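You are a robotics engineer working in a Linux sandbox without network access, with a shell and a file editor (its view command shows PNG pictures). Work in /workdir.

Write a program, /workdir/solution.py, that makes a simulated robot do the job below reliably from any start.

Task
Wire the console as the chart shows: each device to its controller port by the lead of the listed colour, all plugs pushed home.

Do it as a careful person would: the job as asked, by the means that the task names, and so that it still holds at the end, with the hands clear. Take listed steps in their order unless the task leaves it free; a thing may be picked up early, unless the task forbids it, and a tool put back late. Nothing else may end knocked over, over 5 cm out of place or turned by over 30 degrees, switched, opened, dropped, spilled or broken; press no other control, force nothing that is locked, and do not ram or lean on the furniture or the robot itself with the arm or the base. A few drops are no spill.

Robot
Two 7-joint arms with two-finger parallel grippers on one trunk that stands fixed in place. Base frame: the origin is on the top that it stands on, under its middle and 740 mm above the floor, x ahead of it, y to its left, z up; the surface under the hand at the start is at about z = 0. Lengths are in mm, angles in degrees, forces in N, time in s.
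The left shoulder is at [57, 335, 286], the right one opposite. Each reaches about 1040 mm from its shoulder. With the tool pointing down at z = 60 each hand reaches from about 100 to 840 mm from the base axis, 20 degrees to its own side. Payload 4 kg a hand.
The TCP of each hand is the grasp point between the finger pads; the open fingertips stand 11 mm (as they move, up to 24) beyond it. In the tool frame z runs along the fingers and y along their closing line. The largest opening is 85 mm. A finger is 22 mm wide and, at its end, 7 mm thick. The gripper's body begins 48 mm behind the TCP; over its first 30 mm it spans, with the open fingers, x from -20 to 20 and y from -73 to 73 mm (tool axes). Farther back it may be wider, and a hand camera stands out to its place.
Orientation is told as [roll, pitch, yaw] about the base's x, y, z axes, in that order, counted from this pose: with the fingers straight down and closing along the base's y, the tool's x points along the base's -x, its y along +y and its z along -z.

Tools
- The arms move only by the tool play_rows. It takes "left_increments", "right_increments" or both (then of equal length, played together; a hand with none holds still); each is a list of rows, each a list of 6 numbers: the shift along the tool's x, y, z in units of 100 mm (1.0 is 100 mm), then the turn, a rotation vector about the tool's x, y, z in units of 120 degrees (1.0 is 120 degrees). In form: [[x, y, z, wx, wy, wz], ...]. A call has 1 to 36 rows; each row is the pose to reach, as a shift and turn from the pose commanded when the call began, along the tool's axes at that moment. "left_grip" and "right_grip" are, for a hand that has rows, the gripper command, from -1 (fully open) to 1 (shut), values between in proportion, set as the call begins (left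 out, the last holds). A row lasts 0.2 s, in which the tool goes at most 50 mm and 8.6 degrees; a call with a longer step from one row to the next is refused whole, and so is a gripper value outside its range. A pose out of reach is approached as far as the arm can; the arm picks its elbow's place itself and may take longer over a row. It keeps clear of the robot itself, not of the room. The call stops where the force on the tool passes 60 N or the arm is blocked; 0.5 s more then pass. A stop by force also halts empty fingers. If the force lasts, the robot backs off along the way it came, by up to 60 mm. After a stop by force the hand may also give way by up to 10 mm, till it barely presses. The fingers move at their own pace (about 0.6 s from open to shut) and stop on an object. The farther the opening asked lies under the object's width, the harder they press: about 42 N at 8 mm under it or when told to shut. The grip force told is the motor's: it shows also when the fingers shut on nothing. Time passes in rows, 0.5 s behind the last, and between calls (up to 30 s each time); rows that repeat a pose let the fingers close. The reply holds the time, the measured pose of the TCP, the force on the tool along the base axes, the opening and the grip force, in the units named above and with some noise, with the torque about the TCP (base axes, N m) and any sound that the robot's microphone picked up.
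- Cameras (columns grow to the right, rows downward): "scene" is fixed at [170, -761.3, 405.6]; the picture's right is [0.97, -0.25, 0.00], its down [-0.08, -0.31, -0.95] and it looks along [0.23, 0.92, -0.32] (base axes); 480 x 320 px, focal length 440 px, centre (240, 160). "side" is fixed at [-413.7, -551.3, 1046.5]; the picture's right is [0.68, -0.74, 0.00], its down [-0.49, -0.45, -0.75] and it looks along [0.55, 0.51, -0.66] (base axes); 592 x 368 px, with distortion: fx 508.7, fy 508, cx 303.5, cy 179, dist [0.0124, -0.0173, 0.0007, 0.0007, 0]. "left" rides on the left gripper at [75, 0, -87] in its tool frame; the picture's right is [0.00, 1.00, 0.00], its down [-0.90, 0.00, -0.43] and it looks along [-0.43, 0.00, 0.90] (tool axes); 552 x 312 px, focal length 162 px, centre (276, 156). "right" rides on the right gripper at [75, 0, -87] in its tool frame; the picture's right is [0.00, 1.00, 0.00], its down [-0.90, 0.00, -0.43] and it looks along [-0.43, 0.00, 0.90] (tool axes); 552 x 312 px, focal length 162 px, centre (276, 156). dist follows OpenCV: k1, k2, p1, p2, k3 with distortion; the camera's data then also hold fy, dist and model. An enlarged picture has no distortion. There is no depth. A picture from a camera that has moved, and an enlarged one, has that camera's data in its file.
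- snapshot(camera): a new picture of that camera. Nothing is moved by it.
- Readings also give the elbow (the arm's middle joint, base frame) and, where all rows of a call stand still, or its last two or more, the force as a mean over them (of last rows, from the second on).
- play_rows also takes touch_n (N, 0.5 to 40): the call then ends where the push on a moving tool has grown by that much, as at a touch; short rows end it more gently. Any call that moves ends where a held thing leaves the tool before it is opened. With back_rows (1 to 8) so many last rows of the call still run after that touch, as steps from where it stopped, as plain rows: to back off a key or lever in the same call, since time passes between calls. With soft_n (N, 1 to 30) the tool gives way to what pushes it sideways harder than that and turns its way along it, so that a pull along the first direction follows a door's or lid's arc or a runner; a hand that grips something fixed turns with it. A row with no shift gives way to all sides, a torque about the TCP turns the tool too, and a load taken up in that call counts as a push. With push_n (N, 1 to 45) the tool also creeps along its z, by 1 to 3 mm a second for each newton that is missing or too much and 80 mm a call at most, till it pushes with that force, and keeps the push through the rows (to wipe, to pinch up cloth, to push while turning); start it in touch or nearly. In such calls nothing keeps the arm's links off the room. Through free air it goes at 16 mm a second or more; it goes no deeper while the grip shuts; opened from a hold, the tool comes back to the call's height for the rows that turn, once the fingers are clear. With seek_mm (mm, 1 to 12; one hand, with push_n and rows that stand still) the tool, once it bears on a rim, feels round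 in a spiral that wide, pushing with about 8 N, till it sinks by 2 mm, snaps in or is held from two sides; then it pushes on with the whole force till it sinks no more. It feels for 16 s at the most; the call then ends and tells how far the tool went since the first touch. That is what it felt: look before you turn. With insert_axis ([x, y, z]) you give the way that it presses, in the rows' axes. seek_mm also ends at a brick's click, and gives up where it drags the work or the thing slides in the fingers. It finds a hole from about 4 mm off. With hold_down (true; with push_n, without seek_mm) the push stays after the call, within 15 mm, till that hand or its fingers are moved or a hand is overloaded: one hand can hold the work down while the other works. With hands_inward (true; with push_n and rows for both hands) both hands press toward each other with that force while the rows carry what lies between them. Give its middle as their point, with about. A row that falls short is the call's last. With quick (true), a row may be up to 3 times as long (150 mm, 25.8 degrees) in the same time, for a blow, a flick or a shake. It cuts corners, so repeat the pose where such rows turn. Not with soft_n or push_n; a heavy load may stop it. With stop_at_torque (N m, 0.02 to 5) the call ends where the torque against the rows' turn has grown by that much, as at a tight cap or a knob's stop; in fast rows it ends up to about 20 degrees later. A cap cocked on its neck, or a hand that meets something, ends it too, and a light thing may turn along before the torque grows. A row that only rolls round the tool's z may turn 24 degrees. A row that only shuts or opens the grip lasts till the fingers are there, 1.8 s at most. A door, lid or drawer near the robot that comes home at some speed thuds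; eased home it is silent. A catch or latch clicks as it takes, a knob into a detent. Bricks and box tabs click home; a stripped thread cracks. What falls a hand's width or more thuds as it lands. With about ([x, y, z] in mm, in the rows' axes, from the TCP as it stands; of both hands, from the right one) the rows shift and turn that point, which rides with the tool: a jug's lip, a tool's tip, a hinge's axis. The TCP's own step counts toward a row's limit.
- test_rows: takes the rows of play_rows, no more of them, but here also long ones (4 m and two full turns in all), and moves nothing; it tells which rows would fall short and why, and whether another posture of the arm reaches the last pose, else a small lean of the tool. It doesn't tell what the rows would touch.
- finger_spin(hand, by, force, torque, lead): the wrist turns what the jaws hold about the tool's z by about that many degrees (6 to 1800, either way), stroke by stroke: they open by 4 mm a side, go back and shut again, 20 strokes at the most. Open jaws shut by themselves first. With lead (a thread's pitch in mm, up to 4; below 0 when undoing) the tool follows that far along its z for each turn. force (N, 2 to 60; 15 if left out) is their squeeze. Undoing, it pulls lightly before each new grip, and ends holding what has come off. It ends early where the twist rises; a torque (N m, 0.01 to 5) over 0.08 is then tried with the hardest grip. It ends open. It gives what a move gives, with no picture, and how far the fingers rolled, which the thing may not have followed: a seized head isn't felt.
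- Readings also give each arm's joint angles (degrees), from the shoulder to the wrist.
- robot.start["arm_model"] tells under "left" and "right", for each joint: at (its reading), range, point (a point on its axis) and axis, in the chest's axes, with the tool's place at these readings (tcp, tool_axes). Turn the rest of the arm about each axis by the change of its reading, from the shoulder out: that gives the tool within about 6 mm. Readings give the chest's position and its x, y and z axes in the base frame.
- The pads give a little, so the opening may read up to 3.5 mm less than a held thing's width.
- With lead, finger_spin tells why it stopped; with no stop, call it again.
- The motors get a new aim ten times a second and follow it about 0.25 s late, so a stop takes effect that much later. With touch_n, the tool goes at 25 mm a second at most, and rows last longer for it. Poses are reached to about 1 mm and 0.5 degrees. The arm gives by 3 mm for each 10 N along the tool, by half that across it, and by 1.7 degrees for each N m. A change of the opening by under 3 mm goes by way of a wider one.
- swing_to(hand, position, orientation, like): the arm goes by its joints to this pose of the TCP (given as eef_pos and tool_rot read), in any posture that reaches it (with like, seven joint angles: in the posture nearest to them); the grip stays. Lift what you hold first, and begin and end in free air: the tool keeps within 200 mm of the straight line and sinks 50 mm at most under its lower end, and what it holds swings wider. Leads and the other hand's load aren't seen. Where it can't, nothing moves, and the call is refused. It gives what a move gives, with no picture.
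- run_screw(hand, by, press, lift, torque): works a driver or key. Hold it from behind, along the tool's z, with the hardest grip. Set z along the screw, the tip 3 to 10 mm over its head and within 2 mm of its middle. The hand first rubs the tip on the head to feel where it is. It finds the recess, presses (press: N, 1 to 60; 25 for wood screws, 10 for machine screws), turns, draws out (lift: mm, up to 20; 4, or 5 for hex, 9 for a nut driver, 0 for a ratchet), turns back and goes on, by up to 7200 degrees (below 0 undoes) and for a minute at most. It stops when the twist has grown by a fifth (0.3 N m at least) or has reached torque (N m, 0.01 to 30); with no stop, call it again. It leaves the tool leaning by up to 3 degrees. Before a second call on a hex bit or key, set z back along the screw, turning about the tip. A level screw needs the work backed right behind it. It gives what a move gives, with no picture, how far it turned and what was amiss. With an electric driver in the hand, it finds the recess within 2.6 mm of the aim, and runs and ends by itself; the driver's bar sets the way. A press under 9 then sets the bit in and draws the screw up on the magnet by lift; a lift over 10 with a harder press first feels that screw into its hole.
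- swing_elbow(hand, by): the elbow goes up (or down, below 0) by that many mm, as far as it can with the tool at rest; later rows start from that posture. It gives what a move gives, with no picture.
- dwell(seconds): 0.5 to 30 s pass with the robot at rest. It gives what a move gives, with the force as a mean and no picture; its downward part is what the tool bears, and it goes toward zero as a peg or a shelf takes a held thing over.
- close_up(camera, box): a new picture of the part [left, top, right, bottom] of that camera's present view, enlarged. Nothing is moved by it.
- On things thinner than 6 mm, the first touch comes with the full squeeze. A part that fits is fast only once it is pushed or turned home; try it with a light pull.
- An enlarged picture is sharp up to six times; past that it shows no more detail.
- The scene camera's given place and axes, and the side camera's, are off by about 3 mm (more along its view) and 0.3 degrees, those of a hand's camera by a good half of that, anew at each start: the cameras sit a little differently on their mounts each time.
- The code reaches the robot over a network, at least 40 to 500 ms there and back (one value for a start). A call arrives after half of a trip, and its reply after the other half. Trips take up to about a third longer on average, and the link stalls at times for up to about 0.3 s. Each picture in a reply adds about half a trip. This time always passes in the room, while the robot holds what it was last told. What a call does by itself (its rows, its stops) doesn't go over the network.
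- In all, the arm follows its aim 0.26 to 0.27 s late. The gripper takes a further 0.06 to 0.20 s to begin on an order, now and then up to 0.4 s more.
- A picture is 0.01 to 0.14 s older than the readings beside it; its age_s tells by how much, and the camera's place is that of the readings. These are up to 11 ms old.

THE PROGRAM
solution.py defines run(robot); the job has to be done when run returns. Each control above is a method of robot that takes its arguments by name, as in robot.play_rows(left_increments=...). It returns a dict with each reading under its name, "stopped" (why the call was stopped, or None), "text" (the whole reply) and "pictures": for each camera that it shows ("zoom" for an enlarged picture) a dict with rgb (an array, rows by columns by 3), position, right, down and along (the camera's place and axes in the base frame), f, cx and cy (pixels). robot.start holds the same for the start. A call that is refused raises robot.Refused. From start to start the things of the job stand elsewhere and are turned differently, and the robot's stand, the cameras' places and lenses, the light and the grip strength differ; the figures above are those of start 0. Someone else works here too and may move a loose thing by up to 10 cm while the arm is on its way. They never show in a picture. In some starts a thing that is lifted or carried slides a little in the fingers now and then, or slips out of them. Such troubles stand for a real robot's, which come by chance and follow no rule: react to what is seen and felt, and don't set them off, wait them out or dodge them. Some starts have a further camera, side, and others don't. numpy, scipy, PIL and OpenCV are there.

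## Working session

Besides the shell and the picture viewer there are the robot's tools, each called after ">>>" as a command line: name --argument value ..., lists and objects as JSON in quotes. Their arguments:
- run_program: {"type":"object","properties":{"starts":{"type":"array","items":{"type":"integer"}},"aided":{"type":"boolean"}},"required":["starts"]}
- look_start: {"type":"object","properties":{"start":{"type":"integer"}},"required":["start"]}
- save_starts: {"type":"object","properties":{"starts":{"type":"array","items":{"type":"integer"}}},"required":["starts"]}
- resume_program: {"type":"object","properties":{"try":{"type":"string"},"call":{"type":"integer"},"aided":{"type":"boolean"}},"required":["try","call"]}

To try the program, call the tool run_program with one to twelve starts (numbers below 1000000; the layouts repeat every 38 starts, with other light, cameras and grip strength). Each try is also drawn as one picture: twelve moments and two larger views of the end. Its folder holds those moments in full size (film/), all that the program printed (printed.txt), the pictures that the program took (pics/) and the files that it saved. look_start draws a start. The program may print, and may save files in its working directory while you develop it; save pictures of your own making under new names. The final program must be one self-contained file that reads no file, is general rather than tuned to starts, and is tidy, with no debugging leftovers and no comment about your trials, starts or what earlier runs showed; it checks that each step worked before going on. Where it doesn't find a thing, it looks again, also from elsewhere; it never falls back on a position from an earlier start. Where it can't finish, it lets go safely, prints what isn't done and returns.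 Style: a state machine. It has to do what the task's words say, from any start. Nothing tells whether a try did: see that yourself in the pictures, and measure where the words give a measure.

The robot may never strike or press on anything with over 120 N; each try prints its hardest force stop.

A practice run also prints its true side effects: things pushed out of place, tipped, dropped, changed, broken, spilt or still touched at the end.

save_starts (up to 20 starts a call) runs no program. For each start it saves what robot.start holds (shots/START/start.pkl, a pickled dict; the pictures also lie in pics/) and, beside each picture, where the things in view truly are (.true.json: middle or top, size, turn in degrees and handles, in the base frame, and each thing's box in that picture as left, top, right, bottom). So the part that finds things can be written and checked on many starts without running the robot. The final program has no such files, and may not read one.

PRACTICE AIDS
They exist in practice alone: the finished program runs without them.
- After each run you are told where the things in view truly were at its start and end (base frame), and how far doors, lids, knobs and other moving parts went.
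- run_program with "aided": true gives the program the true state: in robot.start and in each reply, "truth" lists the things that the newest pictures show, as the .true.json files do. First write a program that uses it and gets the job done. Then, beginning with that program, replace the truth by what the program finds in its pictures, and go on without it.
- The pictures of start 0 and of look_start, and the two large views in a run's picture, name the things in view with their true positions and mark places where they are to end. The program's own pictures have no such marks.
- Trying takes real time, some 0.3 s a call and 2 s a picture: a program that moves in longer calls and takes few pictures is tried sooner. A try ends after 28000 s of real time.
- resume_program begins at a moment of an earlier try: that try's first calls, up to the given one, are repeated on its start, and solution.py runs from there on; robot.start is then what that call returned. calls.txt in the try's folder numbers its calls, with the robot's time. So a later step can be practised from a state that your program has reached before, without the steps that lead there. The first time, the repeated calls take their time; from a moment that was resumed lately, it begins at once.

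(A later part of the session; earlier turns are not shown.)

```bash
cd /workdir; tail -40 runs/013_start12/printed.txt; ls runs | tail -20; cat dev/brief.sh; wc -l dev/src/*
```

```text
   ring [0.1 0.3]
   [161] t=329.0 (1) play_ l [217.9, 120.3, 94.4] F [-1.6, -0.5, -0.1] w 13.0 q [-2, 41, -33, 122, -12, 48, -42]
   [162] t=330.4 (2) play_ l [217.6, 119.2, 89.9] F [0.2, -1.3, 0.4] w 13.0 q [-1, 42, -32, 122, -12, 48, -42] stopped in row 4 (left hand): the force on the tool changed by as much as was asked; the commanded pose now lies on the row's line, as far along as th
   feel -0.0 [-0.2 -1.2] 
   [163] t=331.7 (1) play_ l [217.6, 119.6, 94.4] F [-0.6, 0.1, -0.2] w 13.0 q [-1, 41, -32, 122, -12, 48, -42]
   [164] t=344.9 (19) play_ l [205.0, 115.1, 71.0] F [1.3, -0.2, 1.3] w 13.0 q [-2, 49, -32, 121, -13, 48, -38] the left tool went since the first touch: [-12.3, -4.4, -18.3] stopped in row 2 (left hand): it sank and bears again, or is held from two sides; the commanded pose is now the measured one
   depth 16.5 [-13.4  -0.6] 7.0 False
   [165] close_up
   [166] t=346.4 (2) play_ l [205.0, 115.4, 92.7] F [0.4, 0.0, -0.5] w 13.0 q [-3, 46, -33, 120, -14, 51, -39]
   [167] t=347.9 (2) play_ l [217.2, 120.0, 172.1] F [0.2, -0.5, -0.8] w 13.0 q [-4, 29, -35, 118, -16, 62, -43]
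   [168] close_up
   [169] t=348.9 (1) play_ l [217.5, 120.6, 146.0] F [0.6, -0.6, 0.8] w 13.0 q [-3, 33, -33, 120, -15, 57, -42]
   [170] close_up
   gauge 0.25 [ 15.6   1.3 -22.7] 49
   [171] t=351.0 (2) play_ l [216.7, 121.4, 125.7] F [-0.2, -0.4, 0.1] w 13.0 q [-2, 36, -32, 121, -14, 54, -41]
   [172] t=352.9 (3) play_ l [216.1, 120.2, 96.5] F [1.0, 0.1, 0.8] w 13.0 q [-1, 40, -32, 122, -13, 48, -41]
   [173] close_up
   ring [-0.   0.3]
   [174] t=353.9 (1) play_ l [222.6, 122.5, 96.5] F [0.3, 0.4, -0.1] w 13.0 q [-1, 40, -32, 121, -12, 49, -41]
   [175] t=355.5 (3) play_ l [222.0, 122.8, 86.2] F [0.3, -0.2, -0.4] w 13.0 q [-1, 42, -31, 122, -12, 48, -41]
   [176] t=356.3 (1) play_ l [221.9, 122.5, 87.4] F [0.3, -0.1, -0.1] w 13.0 q [-1, 42, -31, 122, -12, 48, -41]
   [177] t=363.5 (14) play_ l [216.8, 120.9, 87.0] F [-0.5, 0.2, -1.1] w 13.0 q [-1, 42, -32, 122, -12, 47, -41]
   swept False
   [178] t=364.7 (2) play_ l [217.4, 120.8, 93.5] F [0.9, -0.1, -0.1] w 13.0 q [-1, 41, -32, 122, -12, 48, -41]
   [179] t=367.2 (5) play_ l [217.1, 120.5, 76.3] F [0.2, 0.1, 0.0] w 13.0 q [0, 43, -31, 122, -12, 45, -41]
Traceback (most recent call last):
  File "solution.py", line 1883, in run
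    try: _run(r)
         ~~~~^^^
  File "solution.py", line 1851, in run
    Job(robot).run()
    ~~~~~~~~~~~~~~^^
  File "solution.py", line 1354, in run
    state = state()
  File "solution.py", line 1757, in feel
    print("   feel", round(DECK - tip[2], 1), np.round(step.level_axes @ (self.hole - spot), 1) if tip[2] > DECK - 3 else "", "MISSED" * missed)  # dev
                                                                                                                              ~~~~~~~~~^~~~~~~~
TypeError: can't multiply sequence by non-int of type 'numpy.bool'

                                                                                                                                                                                                                                                                                                                                                                                                                                                                                                                                                                                                                                                                                                                                                                                                                                                                                                                                                                                                                                                                                                                                                                                                                                                                                                                                                                                                                                                                                                                                                                                                                                                                                                                                                                                                                                                                                           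                                                                                                                                                                                                                                                                                                                                                                                                                                                                                                                                                                                                                                                                                                                                                                                                                                                                                                                                                                                                                                                                                                                                                                                                                                                                                                                                                                                                                                                                                                                                                                                                                                                                                                                                                                                                                                                                                                                                                                                                                                                                                                                                                                                                                                                                     real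 553 s
011_start22
011_start4
011_start6
011_start8
012_start0
012_start1
012_start13
012_start2
012_start22
012_start4
012_start5
012_start6
013_start1
013_start11
013_start12
013_start14
013_start22
013_start3
013_start7
013_start9
#!/bin/bash
# brief.sh RUN starts... : one compact line per event
r=$1; shift
for s in "$@"; do echo "== $s"; awk '/^   \[/{match($0,/\[[0-9]+\]/); n=substr($0,RSTART+1,RLENGTH-2); next} /^ *$/{next} /^ *real|^The chart/{next} {print n": "$0}' /workdir/runs/${r}_start$s/printed.txt | sed -E 's/ +/ /g; s/\. / /g; s/\.\]/]/g; s/\[ /[/g; s/ \]/]/g; s/Setback in /!! /; s/The (.*) plug is home in/HOME/; s/Taking /T /; s/, 6.0,/,/g; s/\.0,//g; s/ True 13.0//; s/ cost / c/g; s/^([0-9]+:) (rings|near [01]|ring \[).*/\1/' | awk '{if ($2 ~ /^(T|!!)/) printf "\n%s",$0; else {$1=""; printf " |%s",$0}} END{print ""}' | cut -c1-${W:-330} | uniq -f1 -c | sed -E 's/^ +1 //; s/^ +//' ; done
  366 dev/src/a_core.py
  195 dev/src/b_motion.py
  110 dev/src/c_view.py
   94 dev/src/d_console.py
  102 dev/src/e_chart.py
  158 dev/src/f_plugs.py
   26 dev/src/f_table.py
  272 dev/src/g_plan.py
  528 dev/src/h_job.py
 1851 total
```

```bash
cd /workdir; cat dev/src/h_job.py
```

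```text
# ---------------------------------------------------------------- the job

def around(point, half, heights=(0.0,)):
    """The corners and middle of a level square about a point, at each height over it."""
    return point + grid((-half, 0, half), (-half, 0, half), heights)


class Job:
    """The state machine. Each state is a method that does one step, checks it and returns the next state."""
    PATIENCE = 30

    def __init__(self, robot):
        self.robot, self.room, self.table = robot, Room(), Table()
        self.hand = Hand(robot, "left", self.room)
        self.eye = Eye(robot, self.hand)
        self.planner = Planner(self.room, self.table, self.hand)
        self.leads, self.expected, self.raised = {}, {}, {}
        self.tried = {colour: [] for colour in COLOURS}
        self.delays = Counter()
        self.chart_view = self.view = self.colour = self.socket = self.hole = self.cord_way = None
        self.plugs = self.step = self.taken = None
        self.direct = self.surveyed = self.inspected = False
        self.setbacks = self.pushes = self.layings = self.presses = 0

    def run(self):
        state = self.make_room
        while state:
            try:
                state = state()
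            except Setback as setback:
                print(f"Setback in '{state.__name__}': {setback}.")
                state = self.after_setback(state)

    def after_setback(self, state):
        self.setbacks += 1
        self.delays[self.colour] += 4 if state in (self.find_plug, self.approach) else 1
        if state in (self.take, self.regrip) and self.step:
            self.planner.failed.append(self.step)
        if self.hand.load:
            return self.let_fall if state == self.lay_down or self.setbacks >= self.PATIENCE else self.lay_down
        return self.withdraw if self.setbacks < self.PATIENCE + 3 else self.report

    def open_sockets(self, colour):
        return [name for name in self.leads[colour] if name not in self.room.standing]

    @property
    def anchor(self):
        """Where the cord of the present lead is tied by a plug that is home."""
        names = [name for name in self.leads[self.colour] if name in self.room.standing]
        return self.room.seated(names[0]).at(TAIL) if names else None

    @property
    def far_way(self):
        """The way along the console that leads away from the loose leads."""
        return self.room.console.axes[:, 0]

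    # ---- getting to know the place

    def make_room(self):
        """Raises both hands and draws the right arm back."""
        right = Hand(self.robot, "right", self.room)
        right.line(right.pose[0] * [1, 1, 0] + 430 * UP)
        right.swing(np.array([0, -30, 0, 100, 0, 95, right.joints[6]]))
        joints, own = right.arm.forward(right.joints)[2][0], self.hand.arm.shoulder
        self.room.posts += [(joints[0] * [1, 1, 0], joints[1], 55), (joints[1], joints[3], 55), (joints[3], joints[5], 55),
                            (joints[5], right.pose[0], 100), (own * [1, 1, 0], own, 50)]
        self.hand.line(self.hand.pose[0] * [1, 1, 0] + 430 * UP, width=OPEN)
        return self.seek_console

    def seek_console(self):
        for x, y in ((330, 90), (300, -120), (350, 300), (230, 60)):
            view = self.eye.look([np.array([x, y, z]) for z in (560.0, 500.0)], around(np.array([x, y, 0.0]), 300))
            console, score = find_console(view, (x, y))
            if score > 0.5:
                self.room.console = fit_console([view], console)[0]
                self.eye.white = panel_colour(view, self.room.console)
                return self.seek_chart
        raise Setback("the console isn't found")

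    def seek_chart(self):
        console = self.room.console
        behind = console.to_base(grid((-260, 0, 260), (130, 230), (0,)))
        points = np.vstack([behind, behind + console.axes[:, 1] * 110 + 200 * UP])
        for x, y, z in np.roll([(0, -50, 470), (-100, 0, 470), (80, -90, 450)], -self.setbacks, 0):
            view = self.eye.look([console.to_base([x, y, z]), console.to_base([x - 60, y, z + 30])], points)
            chart, score = find_chart(view, console)
            if score > 0.4:
                self.chart_view = self.eye.shoot(chart.to_base(on_card(*grid((-220, 220), (0, 245)).T)))
                self.room.chart = chart = find_chart(self.chart_view, console)[0]
                self.room.wall = self.room.wall or Place(*chart.to_base([0, STAND_DEPTH + 35, 0])[:2], chart.yaw)
                return self.study_console
        raise Setback("the chart isn't found")

    def study_console(self):
        """Looks at the console from all sides: that tells how the camera sits. Reads the chart by its labels."""
        console = self.room.console
        rings = console.to_base(grid((-150, 0, 150), (-80, 55), (DECK,)))
        views, labels = [], {}
        for place, turned in (((120, -90, 270), 0), ((0, -20, 300), 0), ((0, -20, 300), 1), ((-190, -20, 250), 0)):
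            places = [console.to_base(np.add(place, shift)) for shift in ((0, 0, 0), (-50, 0, 0), (-50, -30, 50))]
            views.append(self.eye.look(places, rings, -views[-1].axes[:, 0] if turned else None))
            if len(views) == 2:
                near = [self.eye.shoot(console.to_base(grid(xs, (-80, 30), (DECK,)))) for xs in ((-158, 5), (-32, 158))]
        self.room.console, self.eye.mount = fit_console(views, console, calibrate=True)
        self.eye.white = panel_colour(views[1], self.room.console)
        for view in near:
            view.remount(self.eye.mount)
        for name, (x, _) in SOCKETS.items():
            labels[name] = label_words(near[x >= 0], self.room.console, name)
        rows = read_chart(self.chart_view, self.room.chart, labels)
        print("The chart says:", "; ".join(f"{device} to {port} by {colour}" for device, colour, port in rows))
        self.leads = {colour: sorted((device, port), key=SOCKETS.get) for device, colour, port in rows}
        return self.survey

    def survey(self):
        """Looks over the console and the table around it, and follows the console if it has been moved."""
        console = self.room.console
        points = console.to_base(grid((-250, 60, 370), (-240, -60, 100), (0,)))
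        view = self.eye.look([console.to_base(place) for place in ((30, -70, 430), (-20, -20, 430), (0, 0, 480))], points)
        rough, score = find_console(view, (console.x, console.y))
        if score < 0.4:
            raise Setback("the console isn't seen")
        near = self.eye.shoot(rough.to_base(grid((-165, 165), (-70, 70), (DECK, 100))))
        for guess in (rough, console) if console.apart(rough) > 14 else (console,):
            try:
                fitted = fit_console([near], guess)[0]
            except Setback:
                continue
            print("   console", round(score, 2), round(console.apart(rough)), round(console.apart(fitted), 1))  # dev
            if console.apart(fitted) > 3:
                self.room.console = fitted
            break
        self.table.note(view, self.room)
        return self.carry if self.hand.load else self.choose

    # ---- finding and taking a plug

    def choose(self):
        """Picks the next lead. The farthest go in first, so that no cord is drawn across a finished one."""
        colours = [colour for colour in self.leads if self.open_sockets(colour)]
        if not colours:
            return self.inspect
        self.inspected = False
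        self.colour = min(colours, key=lambda c: (self.delays[c] // 4, -sum(SOCKETS[name][0] for name in self.leads[c])))
        return self.find_plug

    def lookouts(self):
        """Where to look for a plug, the likeliest first: (camera places, points to take in)."""
        console = self.room.console
        if self.colour in self.expected:
            spot = self.expected[self.colour] * [1, 1, 0]
            yield [spot + [x, 0, 330] for x in (0, 80, -80, 160)], around(spot, 140)
        for x, y, half in ((-270, 0, (110, 290)), (-270, -170, (200, 160)), (-270, 190, (200, 160)),
                           (0, -40, (220, 190)), (-480, 0, (130, 290)), (300, -40, (170, 220))):
            points = console.to_base(grid((x - half[0], x, x + half[0]), (y - half[1], y, y + half[1]), (0,)))
            yield [console.to_base([x + dx, y + dy, 380]) for dx, dy in ((0, 0), (0, 80), (0, -80), (-90, 0))], points

    def find_plug(self):
        for places, points in self.lookouts():
            try:
                self.view = self.eye.look(places, points)
            except Setback:
                continue
            self.table.note(self.view, self.room)
            found = find_plugs(self.view, self.room)
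            self.room.lying = [plug for plug in self.room.lying if not self.view.sees(plug.middle)] + sum(found.values(), [])
            self.plugs = found[self.colour][:len(self.open_sockets(self.colour))]
            if self.plugs:
                return self.approach
        return self.start_over(f"no loose {self.colour} plug is found")

    def approach(self):
        """Goes to a plug: to take it for its socket if that can be, else to lay it down in a better place."""
        steps = self.planner.direct(self.plugs, self.open_sockets(self.colour)[0], self.view, self.far_way)
        self.direct = bool(steps)
        print("   found", [(*np.round(self.room.console.to_own(p.middle)).tolist(), round((azimuth_of(p.axis) - self.room.console.yaw + 180) % 360 - 180)) for p in self.plugs])  # dev
        if not steps and (self.anchor is None or self.layings < 3):
            steps = self.planner.aside(self.plugs, self.view)
        if not steps and self.anchor is None and self.delays[self.colour] >= 4:
            self.room.lying = []
            steps = self.planner.aside(self.plugs, self.view)
        if not steps:
            return self.start_over(f"the hand has no room at the {self.colour} plug")
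        self.go_to(steps)
        print(f"Taking {self.colour} at {np.round(self.room.console.to_own(self.step.plug.middle)[:2])} slant {angle_between(self.step.grip.axis, UP):.0f} cost {self.step.cost:.0f}", self.direct, girth(self.step.grip))  # dev
        return self.take

    def start_over(self, reason):
        """A lead whose second plug can't be had is drawn out of the way by its first one."""
        if self.anchor is None or self.setbacks >= self.PATIENCE:
            raise Setback(reason)
        print(f"Unplugging the lead, as {reason}.")
        self.setbacks += 1
        self.socket = next(name for name in self.leads[self.colour] if name in self.room.standing)
        self.cord_way = (self.expected[self.colour] - self.anchor) * [1, 1, 0]
        return self.regrip

    def go_to(self, steps):
        self.step = None
        self.step = steps[self.hand.travel([step.posture for step in steps])]

    def take(self):
        """Looks at the plug from near, and grips it if it still lies there."""
        hand, step = self.hand, self.step
        view = self.eye.shoot(around(step.plug.middle, 40))
        plug, score = fit_plug([view], self.colour, step.plug, np.eye(3)[:2], [UP], 1.3)
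        print("   near", round(score, 2), np.round(plug.middle - step.plug.middle, 1)[:2], np.round(angle_between(plug.axis, step.plug.axis)))  # dev
        if score < 0.6:
            raise Setback(f"the {self.colour} plug isn't where it was seen")
        position, axes = taking_pose(plug, step.grip)
        if not hand.line(position + DROP * UP, axes=axes, width=step.width, step=5, touch_n=8):
            raise Setback("the hand was stopped on its way to the plug")
        hand.line(position + (position + DROP * UP - hand.pose[0]) * [1, 1, 0], touch_n=6, step=3)
        if hand.pose[0][2] - position[2] > 2.5:
            raise Setback("the fingers came down on something")
        self.close_on(plug.to_tool(*hand.pose), self.anchor)
        self.room.lying = [other for other in self.room.lying if np.linalg.norm(other.middle - plug.middle) > 12]
        self.expected[self.colour] = plug.middle
        hand.line(hand.aim[0] + LIFT * UP, step=25)
        self.check_grip()
        if not self.direct:
            return self.lay_down
        return self.hoist if self.anchor is None else self.throw

    def close_on(self, plug, anchor):
        """Shuts the fingers on a plug that is at this place in the tool frame."""
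        self.hand.grip(0)
        if abs(self.hand.width - girth(self.step.grip)) > 2.5:
            raise Setback(f"the fingers closed to {self.hand.width:.0f} mm, not on a plug")
        self.hand.load = Load(Plug(plug.middle * [1, 0, 1], unit(plug.axis * [1, 0, 1])), anchor)
        self.taken, self.pushes, self.surveyed = self.step, 0, False

    def check_grip(self):
        if self.hand.width < girth(self.taken.grip) - 2.5:
            self.hand.load = None
            self.hand.grip(AJAR)
            self.expected[self.colour] = self.hand.pose[0]
            raise Setback(f"the {self.colour} plug slipped out of the fingers")

    def regrip(self):
        """Takes hold of a plug that stands in its socket."""
        hand, grip = self.hand, grip_of(PLUGGING_SLANTS[0], back=2)
        self.go_over_socket(grip)
        position = self.step.position + self.raised.get(self.socket, 0) * UP
        hand.line(position - BACK * self.step.axes[:, 2], width=self.step.width, step=20)
        if not hand.line(position, step=4, touch_n=8):
            raise Setback("the hand was stopped on its way to the standing plug")
        try:
            self.close_on(grip, None)
        finally:
            if hand.width < RADIUS:
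                del self.room.standing[self.socket]
                self.expected[self.colour] = hand.pose[0]
        return self.pull_out if self.open_sockets(self.colour) else self.press

    def pull_out(self):
        hand = self.hand
        hand.line(hand.aim[0] + 18 * UP, step=3)
        if hand.heard("pop") or hand.width > RADIUS:
            del self.room.standing[self.socket]
        self.check_grip()
        hand.line(self.step.position + HOVER * UP, step=25)
        self.check_grip()
        return self.hoist

    # ---- carrying it

    def lay_down(self):
        """Lays the held plug where it is easy to take; failing that, back where it was."""
        hand, grip = self.hand, self.taken.grip
        steps = self.planner.layings(self.colour, grip, self.anchor, self.tried[self.colour])
        self.layings += 1 if steps else 3
        if steps and self.anchor is None:
            self.room.lying = [plug for plug in self.room.lying if plug not in self.plugs]
            steps = [step for step in steps if np.allclose(step.position, steps[0].position)]
            self.land_other_plug(steps[0].plug.at(-TRAIL), grip, steps[0].posture, upright=False)
        elif not steps and self.taken.plug.axis[2] > -0.5:
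            steps = self.planner.from_here(self.planner.takings(self.taken.plug, grip))
        self.go_to(steps)
        print("   laying", self.layings, np.round(self.room.console.to_own(self.step.plug.middle)[:2]), round((azimuth_of(self.step.plug.axis) - self.room.console.yaw + 180) % 360 - 180), round(self.step.cost))  # dev
        self.check_grip()
        hand.line(self.step.position + DROP * UP, step=25)
        hand.line(self.step.position + 0.3 * UP, touch_n=4, step=3)
        hand.grip(self.step.width)
        hand.load = None
        hand.line(hand.aim[0] + LIFT * UP, step=25)
        self.expected[self.colour] = self.step.plug.middle
        self.tried[self.colour].append(self.step.plug.middle)
        if self.anchor is None and self.layings >= 3:
            self.layings = 0
            raise Setback(f"no good place is found for the {self.colour} plug")
        return self.choose if self.setbacks < self.PATIENCE else self.withdraw

    def let_fall(self):
        """Lowers the held plug as far as there is room, and lets go."""
        hand = self.hand
        position, axes = hand.pose
        hand.load = None
        self.expected[self.colour] = position
        hand.line(self.planner.free_run(position, axes, OPEN, -position[2] * UP, 15), step=12, touch_n=4)
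        hand.grip(OPEN)
        return self.withdraw

    def pass_through(self, points, grip, goal, upright=True):
        """Carries the held plug through the points, or near them, on the way to the goal posture."""
        for point in points:
            for shift in ((0, 0, 0), (0, 0, -50), (80, 0, -50)):
                try:
                    self.hand.travel(self.planner.passings(point + shift, grip, goal, upright))
                    break
                except Snag:
                    raise
                except Setback:
                    print("   skipped", np.round(point + shift))  # dev
                    continue
            self.check_grip()

    def land_other_plug(self, place, grip, goal, upright=True):
        """Lifts the lead by the held plug, so that the other one hangs, and sets that down at the place."""
        here, there = self.hand.pose[0] * [1, 1, 0], place * [1, 1, 0]
        self.hand.load.anchor = None
        self.pass_through([here + HANGING * UP, there + HANGING * UP, there + LANDING * UP], grip, goal, upright)
        self.hand.load.anchor = there

    def pluggings(self, grip):
        steps = self.planner.from_here(self.planner.pluggings(self.socket, grip, self.cord_way), 0.5)
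        if not steps:
            raise Setback(f"the hand has no room at {self.socket}")
        return steps

    def hoist(self):
        """Lands the lead's other plug on bare table, where it can be taken once the held one is home."""
        self.room.lying = [plug for plug in self.room.lying if plug not in self.plugs]
        self.socket, other = self.planner.landing(self.colour, self.leads[self.colour], self.tried[self.colour])
        print("   landing", self.socket, np.round(self.room.console.to_own(other.middle)[:2]), round((azimuth_of(other.axis) - self.room.console.yaw + 180) % 360 - 180))  # dev
        self.expected[self.colour], self.cord_way, self.layings = other.middle, other.axis, 0
        self.tried[self.colour].append(other.middle)
        grip = self.hand.load.plug
        self.land_other_plug(other.at(TIP), grip, self.pluggings(grip)[0].posture)
        return self.carry

    def throw(self):
        """Takes the second plug over and beyond the first, so that the cord's loop falls clear of the open sockets."""
        self.socket, self.cord_way, grip = self.open_sockets(self.colour)[0], self.far_way, self.hand.load.plug
        middle = self.room.console.to_base([self.room.console.to_own(self.anchor)[0], 0, 0])
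        if (self.hand.pose[0] - middle) @ self.far_way < 100:
            points = [middle + ahead * self.far_way + z * UP for ahead, z in ((0, 320), (190, 250), (200, 160))]
            self.pass_through(points, grip, self.pluggings(grip)[0].posture)
        return self.carry

    def go_over_socket(self, grip):
        self.step = None
        self.go_to(self.pluggings(grip))
        print("   side", round(azimuth_of(self.room.console.axes.T @ self.step.axes[:, 0])), "cost", round(self.step.cost))  # dev

    def carry(self):
        """Brings the plug over its socket, and sees that the console is still there."""
        room = self.room
        self.go_over_socket(self.hand.load.plug)
        self.check_grip()
        view = self.eye.shoot(around(room.socket(self.socket), 80))
        rings = find_rings(view, room.console, [name for name in SOCKETS if name not in room.standing], 8)
        print("   rings", len(rings))  # dev
        if self.surveyed or rings and np.median(np.linalg.norm(ring_errors(view, room.console, rings), axis=1)) < 2.5:
            return self.gauge
        self.surveyed = True
        return self.survey

    # ---- plugging it in

    def gauge(self):
        """Sees how the plug sits in the fingers: it may have lain aslant, or have slid."""
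        hand, step = self.hand, self.step
        ends = np.array([TAIL - 8, TIP + 14])
        first = self.eye.shoot(hand.load.plug.to_base(*hand.pose).at(ends))
        hand.line(hand.aim[0] - 25 * UP, step=25)
        plug = hand.load.plug.to_base(*hand.pose)
        plug, score = fit_held([self.eye.shoot(plug.at(ends)), first], plug, *hand.pose)
        seen = plug.to_tool(*hand.pose)  # dev
        print("   gauge", round(score, 2), np.round(seen.at(TIP) - hand.load.plug.at(TIP), 1), round(angle_between(seen.axis, UP) - angle_between(hand.load.plug.axis, UP)))  # dev
        if score > 0.26:
            hand.load.plug = plug.to_tool(*hand.pose)
        if angle_between(hand.load.plug.axis, step.grip.axis) > 8:
            self.go_over_socket(hand.load.plug)
        else:
            step.position, step.axes = seated_pose(self.room.socket(self.socket), hand.load.plug, azimuth_of(step.axes[:, 0]))
        return self.aim

    def aim(self):
        """Sets the pin just over the socket, as the camera sees it."""
        hand, room, step = self.hand, self.room, self.step
        if not (hand.line(step.position + 50 * UP, axes=step.axes, step=25)
                and hand.line(step.position + 21 * UP, step=5, touch_n=6)):
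            hand.line(step.position + HOVER * UP, step=25)
            raise Setback("the hand was stopped on its way to the socket")
        self.check_grip()
        view = self.eye.shoot(around(room.socket(self.socket), 13, (0, 25)))
        ring = find_rings(view, room.console, [self.socket], 5)
        forward, sideways = step.level_axes
        socket = room.socket(self.socket)
        self.hole = view.at_height(ring[self.socket], DECK) if ring else socket
        error = (socket - hand.load.plug.to_base(*hand.pose).at(TIP)) * [1, 1, 0] + 0.3 * forward
        step.position = hand.aim[0] + error + (self.hole - socket) @ sideways * sideways - 21 * UP
        print("   ring", ring and np.round(step.level_axes @ (self.hole - socket), 1))  # dev
        return self.feel if ring and not self.pushes else self.sweep

    def sweep(self):
        """Pushes any cord off the socket with the pin."""
        hand, step = self.hand, self.step
        forward, sideways = step.level_axes
        level = step.position + (TIP - FACE) * UP
        hand.line(level + 7 * UP + 6 * forward, axes=step.axes, step=10)
        hand.line(level - 3 * UP + 6 * forward, touch_n=3, step=2)
        level[2] = min(hand.pose[0][2], level[2] + 2) + 1.5
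        hand.line(level + 6 * forward)
        goals = []
        for way in (26 * forward, 16 * sideways, -16 * sideways, -16 * forward):
            goals += [self.planner.free_run(level, step.axes, 2 * RADIUS, way, 1.5)] * 2 + [level]
        hand.line(*goals, step=8, touch_n=8)
        print("   swept", bool(hand.reply["stopped"]))  # dev
        return self.feel

    def feel(self):
        """Sets the pin down lightly. If it meets the deck, its line of sight tells how far from the hole that is."""
        hand, step = self.hand, self.step
        above = step.position + 18 * UP
        hand.line(above, above, axes=step.axes, step=10)
        missed = hand.line(step.position + 1 * UP, step=2, touch_n=3)
        position, axes = hand.pose
        tip, camera = hand.load.plug.to_base(position, axes).at(TIP), position + axes @ CAMERA_AT
        spot = camera + (tip - camera) * (DECK - camera[2]) / (tip[2] - camera[2])
        print("   feel", round(DECK - tip[2], 1), np.round(step.level_axes @ (self.hole - spot), 1) if tip[2] > DECK - 3 else "", "MISSED" * missed)  # dev
        if missed or tip[2] > DECK + 3:
            return self.draw_back
        if tip[2] > DECK - 3:
            shift = 0.7 * np.clip((self.hole - spot) @ step.level_axes[0], -8, 8) * step.level_axes[0]
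            hand.line(position + 5 * UP, *[position + 5 * UP + shift] * 2)
        return self.push

    def push(self):
        hand, step = self.hand, self.step
        hand.line(*[hand.aim[0]] * 2, push_n=26, seek_mm=4 + 2 * self.pushes, insert_axis=hand.load.plug.axis.tolist())
        print("   depth", round(DECK - hand.load.plug.to_base(*hand.pose).at(TIP)[2], 1), np.round(step.level_axes @ (hand.pose[0] - step.position), 1), round(float(angle_between(hand.pose[1][:, 2], step.axes[:, 2])), 1), hand.heard("snap"))  # dev
        if not hand.heard("snap"):
            return self.draw_back
        print(f"The {self.colour} plug is home in {self.socket}.")
        return self.let_go

    def draw_back(self):
        """Lifts a plug that didn't go home, for another attempt."""
        hand, step = self.hand, self.step
        self.eye.shoot(around(self.room.socket(self.socket), 25, (0, 45)))  # dev
        self.pushes += 1
        hand.line(hand.aim[0] + 22 * UP, step=6)
        hand.line(step.position + HOVER * UP, axes=step.axes, step=25)
        self.check_grip()
        if self.pushes < 3:
            return self.gauge
        raise Setback(f"the plug didn't go home in {self.socket}")

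    def press(self):
        """Pushes a plug home that has come up in its socket."""
        hand = self.hand
        hand.line(*[hand.aim[0]] * 2, push_n=26, seek_mm=1, insert_axis=hand.load.plug.axis.tolist())
        return self.let_go

    def let_go(self):
        hand = self.hand
        self.room.standing[self.socket] = self.colour
        hand.load, self.layings = None, 0
        hand.grip(self.step.width)
        hand.line(hand.aim[0] - BACK * hand.aim[1][:, 2], step=15)
        hand.line(hand.aim[0] + 70 * UP, step=25)
        if self.open_sockets(self.colour):
            return self.find_plug
        self.delays.clear()
        return self.survey

    # ---- the end

    def inspect(self):
        """Looks at the console from three sides: each plug has to stand in its socket, all the way down."""
        room, views = self.room, []
        points = room.console.to_base(grid((-160, 0, 160), (-55, 55), (DECK, 95)))
        for place in ((-260, -60, 260), (0, -230, 260), (200, -100, 280)):
            shifts = ((0, 0, 0), (-50, 40, 30), (0, 80, 60), (0, 0, 120))
            with suppress(Setback):
                views.append(self.eye.look([room.console.to_base(np.add(place, shift)) for shift in shifts], points))
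        if len(views) < 2:
            raise Setback("the console can't be seen from two sides")
        heights = {name: standing_height(views, room.seated(name), colour) for name, colour in room.standing.items()}
        print("   heights", list(heights.values()))  # dev
        self.raised = {name: height for name, height in heights.items() if height and height > 3}
        self.inspected = True
        if None in heights.values():
            room.standing = {name: colour for name, colour in room.standing.items() if heights[name] is not None}
            raise Setback("a plug has come out of its socket")
        if self.raised and self.presses < 3:
            self.presses += 1
            self.socket = list(self.raised)[self.presses % len(self.raised)]
            self.colour, self.cord_way = room.standing[self.socket], self.far_way
            return self.regrip
        return self.report

    def withdraw(self):
        """Opens the hand and lifts it clear after a setback."""
        hand = self.hand
        if hand.pose[0][2] < 150:
            hand.line(hand.pose[0], width=max(hand.width, AJAR + 2))
            hand.line(hand.aim[0] + LIFT * UP, step=15)
        if self.setbacks >= self.PATIENCE:
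            return self.report
        return self.choose if self.leads else self.seek_console

    def report(self):
        undone = [f"the {colour} lead isn't in {name}" for colour in self.leads for name in self.open_sockets(colour)]
        undone += [f"the plug in {name} isn't pushed home" for name in self.raised]
        if not self.leads:
            undone.append("the chart hasn't been read, so nothing is wired")
        elif not self.inspected:
            undone.append("the plugs haven't had their last check")
        print("Not done: " + "; ".join(undone) if undone else "The console is wired as the chart shows.")


def run(robot):
    Job(robot).run()
```

```bash
cd /workdir; W=400 dev/brief.sh 013 12 1 22
```

```text
== 12
| console 0.75 6 0.4 | found [(-237 -15 7), (-241 20 8)]
27: T white at [-237 -15] slant 35 c125 | | landing OUT 3 [340 60] 22 | side 150 c44 | | gauge 0.42 [1.8 1.4 -1.7] 4 | | feel 5.1 | depth 15.5 [0.5 0.4] 3.2 True | HOME OUT 3. | found [(378 71 34)]
61: T white at [378 71] slant 90 c26 False 13.0 | | laying 1 [320 100] -18 507 | found [(339 108 12)]
76: T white at [339 108] slant 42 c197 | | side 180 c83 | | gauge 0.4 [-0.2 1.3 1.2] -2 | | feel 4.7 | depth 17.6 [0.4 -0.3] 3.3 True | HOME READY LAMP. | console 0.75 6 0.2 | found [(-205 -82 3), (-203 -117 2)]
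102: T red at [-205 -82] slant 35 c149 | | landing BUZZER [380 40] 0 | side -165 c152 | | gauge 0.41 [-1.1 0.9 2.3] 2 | | feel 2.0 [-3.5 0.5] | depth 17.6 [-2.6 -0.7] 2.3 True | HOME BUZZER. | found [(414 53 -2)]
144: T red at [414 53] slant 42 c195 | | side 165 c73 | | gauge 0.3 [-1.6 0.1 0.8] -4 | | feel -0.0 [-0.2 -1.2] | depth 16.5 [-13.4 -0.6] 7.0 False | gauge 0.25 [15.6 1.3 -22.7] 49 | | swept False
179: Traceback (most recent call last): | File "solution.py", line 1883, in run | try: _run(r) | ~~~~^^^ | File "solution.py", line 1851, in run | Job(robot).run() | ~~~~~~~~~~~~~~^^ | File "solution.py", line 1354, in run | state = state() | File "solution.py", line 1757, in feel | print(" feel", round(DECK - tip[2], 1), np.round(step.level_axes @ (self.hole - spot), 1) if tip[2] > DECK - 3 else 
179: TypeError: can't multiply sequence by non-int of type 'numpy.bool'
== 1
| console 0.72 6 0.1 | found [(-227 3 0), (-228 37 0)]
24: T white at [-227 3] slant 35 c128 | | landing READY LAMP [160 -200] -68 | side 180 c97 | | gauge 0.34 [2.2 -0.2 1.2] -1 | | feel 4.7 | depth 15.8 [1.5 0.2] 9.1 True | HOME READY LAMP. | found [(162 -191 -91)]
59: T white at [162 -191] slant 50 c280 | | side 165 c139 | | gauge 0.41 [0.2 -0.2 1.1] -1 | | feel 1.0 [-3.6 -0.6] | depth 15.3 [-1 -0.5] 6.9 True | HOME OUT 3. | console 0.74 5 0.3 | found [(-226 -40 -8), (-231 -74 -8)]
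86: T red at [-226 -40] slant 35 c135 | | landing BUZZER [140 -220] -86 | side -165 c145 | | console 0.74 5 0.1 | side -165 c160 | | gauge 0.4 [1.2 0.7 2.5] 0 | | feel 1.6 [-2.7 -0.6] | depth 15.2 [-1.8 -0.5] 3.2 True | HOME BUZZER. | found [(185 -100 -77)] | Unplugging the lead, as the hand has no room at the red plug. | side 180 c214 | landing OUT 1 [-240 -20] 176 | side 75 c104 | | gauge 0.38 [
151: T red at [-262 -29] slant 50 c279 | | side -120 c113 | | gauge 0.37 [-5 1.1 3.6] -13 | side -105 c91 | ring {} | swept False | feel 1.5 [-4.9 0.2] | depth 15.3 [-1.7 -0.3] 2.9 True | HOME BUZZER. | console 0.68 6 0.2 | found [(-216 -209 -16), (-206 -176 -16)]
196: T yellow at [-206 -176] slant 130 c281 False 13.0 | | laying 1 [-180 -300] -86 1023 | found [(-187 -312 -93)]
217: T yellow at [-187 -312] slant 35 c214 | | landing IN 4 [-260 -100] -166 | skipped [18 172 490] | skipped [18 172 440] | skipped [98 172 440] | skipped [212 256 490] | skipped [212 256 440] | skipped [292 256 440] | skipped [212 256 335] | skipped [212 256 285] | side -75 c148 | | gauge 0.35 [-2.5 1.2 1.4] -6 | | feel 4.3 | depth 14.1 [1.1 -0.2] 2.6 True | HOME IN 4. | found [(-214 37 154)]
243: T yellow at [-214 37] slant 90 c61 False 13.0 | | laying 1 [140 -280] -86 243 | found [(130 -274 -82)]
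259: T yellow at [130 -274] slant 35 c226 | | side -75 c104 | | gauge 0.34 [-0.6 0.8 1.4] -1 | | feel 2.3 [-4 -0.7] | depth 14.7 [-0.6 -0.9] 3.4 True | HOME GUARD SWITCH. | console 0.65 6 0.3 | found [(-235 247 5), (-232 213 4)]
287: T blue at [-232 213] slant 42 c270 | | landing CUBE SENSOR [-260 -20] -167 | side -90 c132 | | gauge 0.41 [1.2 1.2 1.5] 0 | | feel 4.9 | depth 16.1 [0.1 -0.5] 4.3 True | HOME CUBE SENSOR. | found [(-289 -37 -146)]
313: T blue at [-289 -37] slant 42 c183 | | side 135 c35 | | gauge 0.42 [0.1 -1.1 -0.1] 0 | | feel 0.9 [-3.2 -0.6] | depth 17.0 [-1.2 0.4] 8.1 True | HOME IN 1. | console 0.67 6 0.6 | found [(-227 72 9), (-233 106 10)]
344: T green at [-233 106] slant 35 c167 | | landing IN 2 [-340 -80] -171 | side 75 c89 | | console 0.67 6 0.5 | side 75 c77 | | gauge 0.26 [6.9 1 -2.1] 16 | ring {} | swept False | feel 3.3 | depth 12.7 [0.7 1.2] 6.1 True | HOME IN 2. | found [(-60 -35 52 116)]
410: T green at [-60 -35] slant 42 c1085 |
411: !! 'take': the green plug isn't where it was seen. | Unplugging the lead, as no loose green plug is found. | side -75 c280 | landing START BUTTON [-360 -0] -170 | side -15 c102 | | gauge 0.35 [-0.6 -0.4 -0.1] 1 | | feel 2.8 [-7 0.1] | depth 0.3 [-5 -0.2] 0.8 False | gauge 0.29 [-2.3 0.5 0.8] -3 | | swept False | feel 0.2 [-0.4 -0.6] | depth 13.3 [3.8 -1.4] 2.7 True | HOME START BUTTON. | foun
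469: T green at [-288 0] slant 70 c111 False 13.0 | | laying 1 [-400 80] 174 185 | found [(-373 83 176)]
482: T green at [-373 83] slant 35 c532 | | side -75 c188 | | console 0.58 7 0.4 | side -75 c180 | | gauge 0.38 [-0.2 1.1 -1.4] 2 | ring {} | swept False | feel 4.1 | depth 12.0 [2.2 -2.9] 8.5 True | HOME IN 2. | console 0.66 6 0.3 | heights [np.float64(1.0), np.float64(-1.0), np.float64(0.0), np.float64(-1.0), np.float64(1.0), np.float64(-1.0), None, None, np.float64(-2.0), np.float64(2.0)]
524: !! 'inspect': a plug has come out of its socket. | found [(-385 20 -80), (-182 12 -155)]
527: T blue at [-385 20] slant 50 c326 | | landing IN 1 [-380 -0] 171 | side 150 c234 | | gauge 0.47 [0.1 -0.4 1] 0 | ring {} | swept False | feel 1.3 [-3.3 -0.1] | depth 14.4 [-1.8 -0.7] 7.4 True | HOME IN 1. | found [(-304 84 69)]
562: T blue at [-304 84] slant 90 c41 False 13.0 | | laying 1 [-340 140] 154 344 | found [(-341 142 87)]
575: T blue at [-341 142] slant 90 c9 False 13.0 | | laying 2 [-400 80] 174 246 | found [(-394 83 -155)]
588: T blue at [-394 83] slant 42 c328 | | side -90 c147 | | gauge 0.34 [-9.3 1.2 1.1] -18 | side 180 c87 | ring {} | swept False | feel 2.0 [-2.7 -0.7] | depth 15.7 [-3.3 0.3] 1.8 True | HOME CUBE SENSOR. | console 0.66 6 0.2 | heights [np.float64(1.0), np.float64(-1.0), np.float64(0.0), np.float64(-2.0), np.float64(0.0), np.float64(-1.0), np.float64(-1.0), np.float64(2.0), np.float64(-1.0), np.f
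628: The console is wired as the chart shows.
== 22
| console 0.77 2 0.4 | found [(-277 87 -8), (-253 115 -5)]
24: T white at [-277 87] slant 35 c200 | | landing READY LAMP [200 -160] -55 | side 90 c110 | | gauge 0.39 [-1.5 1.4 -0.2] -2 | | feel 2.0 [-3 0] | depth 14.3 [0.5 0.3] 2.5 True | HOME READY LAMP. | found [(212 -133 -57)]
53: T white at [212 -133] slant 50 c240 | | side -75 c100 | | gauge 0.33 [-6.8 -0.2 1.5] -24 | side -120 c50 | | feel 5.4 | depth 14.7 [0.7 0.3] 1.1 True | HOME OUT 3. | console 0.74 2 0.7 | found [(-234 21 -60), (-258 14 -59)]
79: !! 'approach': the hand has no room at the red plug. | found [(-262 -48 -21), (-285 -73 -40)]
82: T yellow at [-262 -48] slant 35 c459 | | landing IN 4 [180 -180] -35 | side 105 c83 | | gauge 0.35 [-0.2 1.1 -0.9] 1 | | feel 3.9 | depth 14.3 [1.4 -0] 4.0 True | HOME IN 4. | found [(124 -195 -38)]
126: T yellow at [124 -195] slant 50 c480 | | side 105 c179 | | gauge 0.44 [-1.7 0.7 1.2] 2 | ring {} | swept False | feel 1.3 [-4.8 0.6] | depth 14.4 [-0.8 0.1] 5.9 True | HOME GUARD SWITCH. | console 0.72 2 0.3 | found [(-234 21 -60), (-258 14 -58)]
157: !! 'approach': the hand has no room at the red plug. | found [(-178 313 1), (-178 278 1)]
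162: T blue at [-178 278] slant 35 c434 | | landing CUBE SENSOR [160 -180] -54 | side 90 c83 | | gauge 0.34 [-1.1 0.7 0.7] -2 | | feel 4.7 | depth 15.2 [-0.1 -0.1] 2.2 True | HOME CUBE SENSOR. | found [(99 -158 -26)]
192: T blue at [99 -158] slant 110 c278 False 13.0 | | laying 1 [280 0] 57 487 | found [(273 -5 25)]
209: T blue at [273 -5] slant 50 c224 | | side 120 c73 | | gauge 0.32 [-6.2 0.9 1.3] -18 | side 90 c51 | ring {} | swept False | feel 1.3 [-2.9 -0.1] | depth 13.8 [1.6 0.3] 2.1 True | HOME IN 1. | console 0.71 2 0.6 | found [(-258 14 -59), (-233 20 -60)]
241: !! 'approach': the hand has no room at the red plug. | found [(-239 144 -14), (-230 177 -10)]
244: T green at [-239 144] slant 35 c482 | | landing START BUTTON [-360 0] -170 | side -15 c110 | | gauge 0.39 [2.4 0.4 -3.8] 6 | | feel 4.3 | depth 10.2 [-0.7 2.1] 2.7 False | gauge 0.39 [0.2 -0.1 -1.4] 2 | side -15 c108 | | swept False | feel 4.5 | depth 13.9 [-0.4 1.6] 3.1 True | HOME START BUTTON. | found [(-387 -113 -137)] | Unplugging the lead, as the hand has no room at the green plug. | si
333: T green at [-394 74] slant 35 c252 | | side 90 c95 | | gauge 0.41 [1 1.4 1.7] 1 | | feel 4.7 | depth 14.6 [0.1 0.2] 3.1 True | HOME IN 2. | console 0.69 2 0.6 | found [(-257 13 -50), (-244 19 -58)]
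360: !! 'approach': the hand has no room at the red plug. | found [(-256 13 -50), (-244 19 -58)]
363: T red at [-244 19] slant 50 c767 False 13.0 |
366: !! 'take': the fingers came down on something. | found [(-256 13 -50), (-243 20 -58)]
371: T red at [-256 13] slant 50 c779 False 13.0 |
374: !! 'take': the fingers came down on something. | found [(-243 20 -57), (-256 14 -50)]
379: T red at [-243 20] slant 70 c827 False 13.0 |
382: !! 'take': the fingers came down on something. | found [(-256 14 -49), (-243 19 -58)]
387: T red at [-243 19] slant 70 c853 False 13.0 |
390: !! 'take': the fingers came down on something. | found [(-256 14 -49), (-243 20 -57)]
395: T red at [-256 14] slant 70 c832 False 13.0 |
398: !! 'take': the fingers came down on something. | found [(-256 14 -50), (-243 20 -57)]
403: T red at [-243 20] slant 50 c848 False 13.0 |
406: !! 'take': the fingers came down on something. | found [(-256 14 -50), (-243 20 -58)]
411: T red at [-256 14] slant 50 c865 False 13.0 |
414: !! 'take': the fingers came down on something. | found [(-243 19 -58), (-256 14 -50)]
419: T red at [-256 14] slant 70 c895 False 13.0 |
422: !! 'take': the fingers came down on something. | found [(-256 14 -50), (-242 20 -58)]
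14 426: !! 'approach': the hand has no room at the red plug. | found [(-256 14 -50), (-242 20 -58)]
454: !! 'approach': the hand has no room at the red plug. | found [(-256 14 -50), (-242 20 -57)]
456: !! 'approach': the hand has no room at the red plug. | found [(-256 14 -50), (-243 20 -58)]
458: !! 'approach': the hand has no room at the red plug. | Not done: the red lead isn't in OUT 1; the red lead isn't in BUZZER; the plugs haven't had their last check
```

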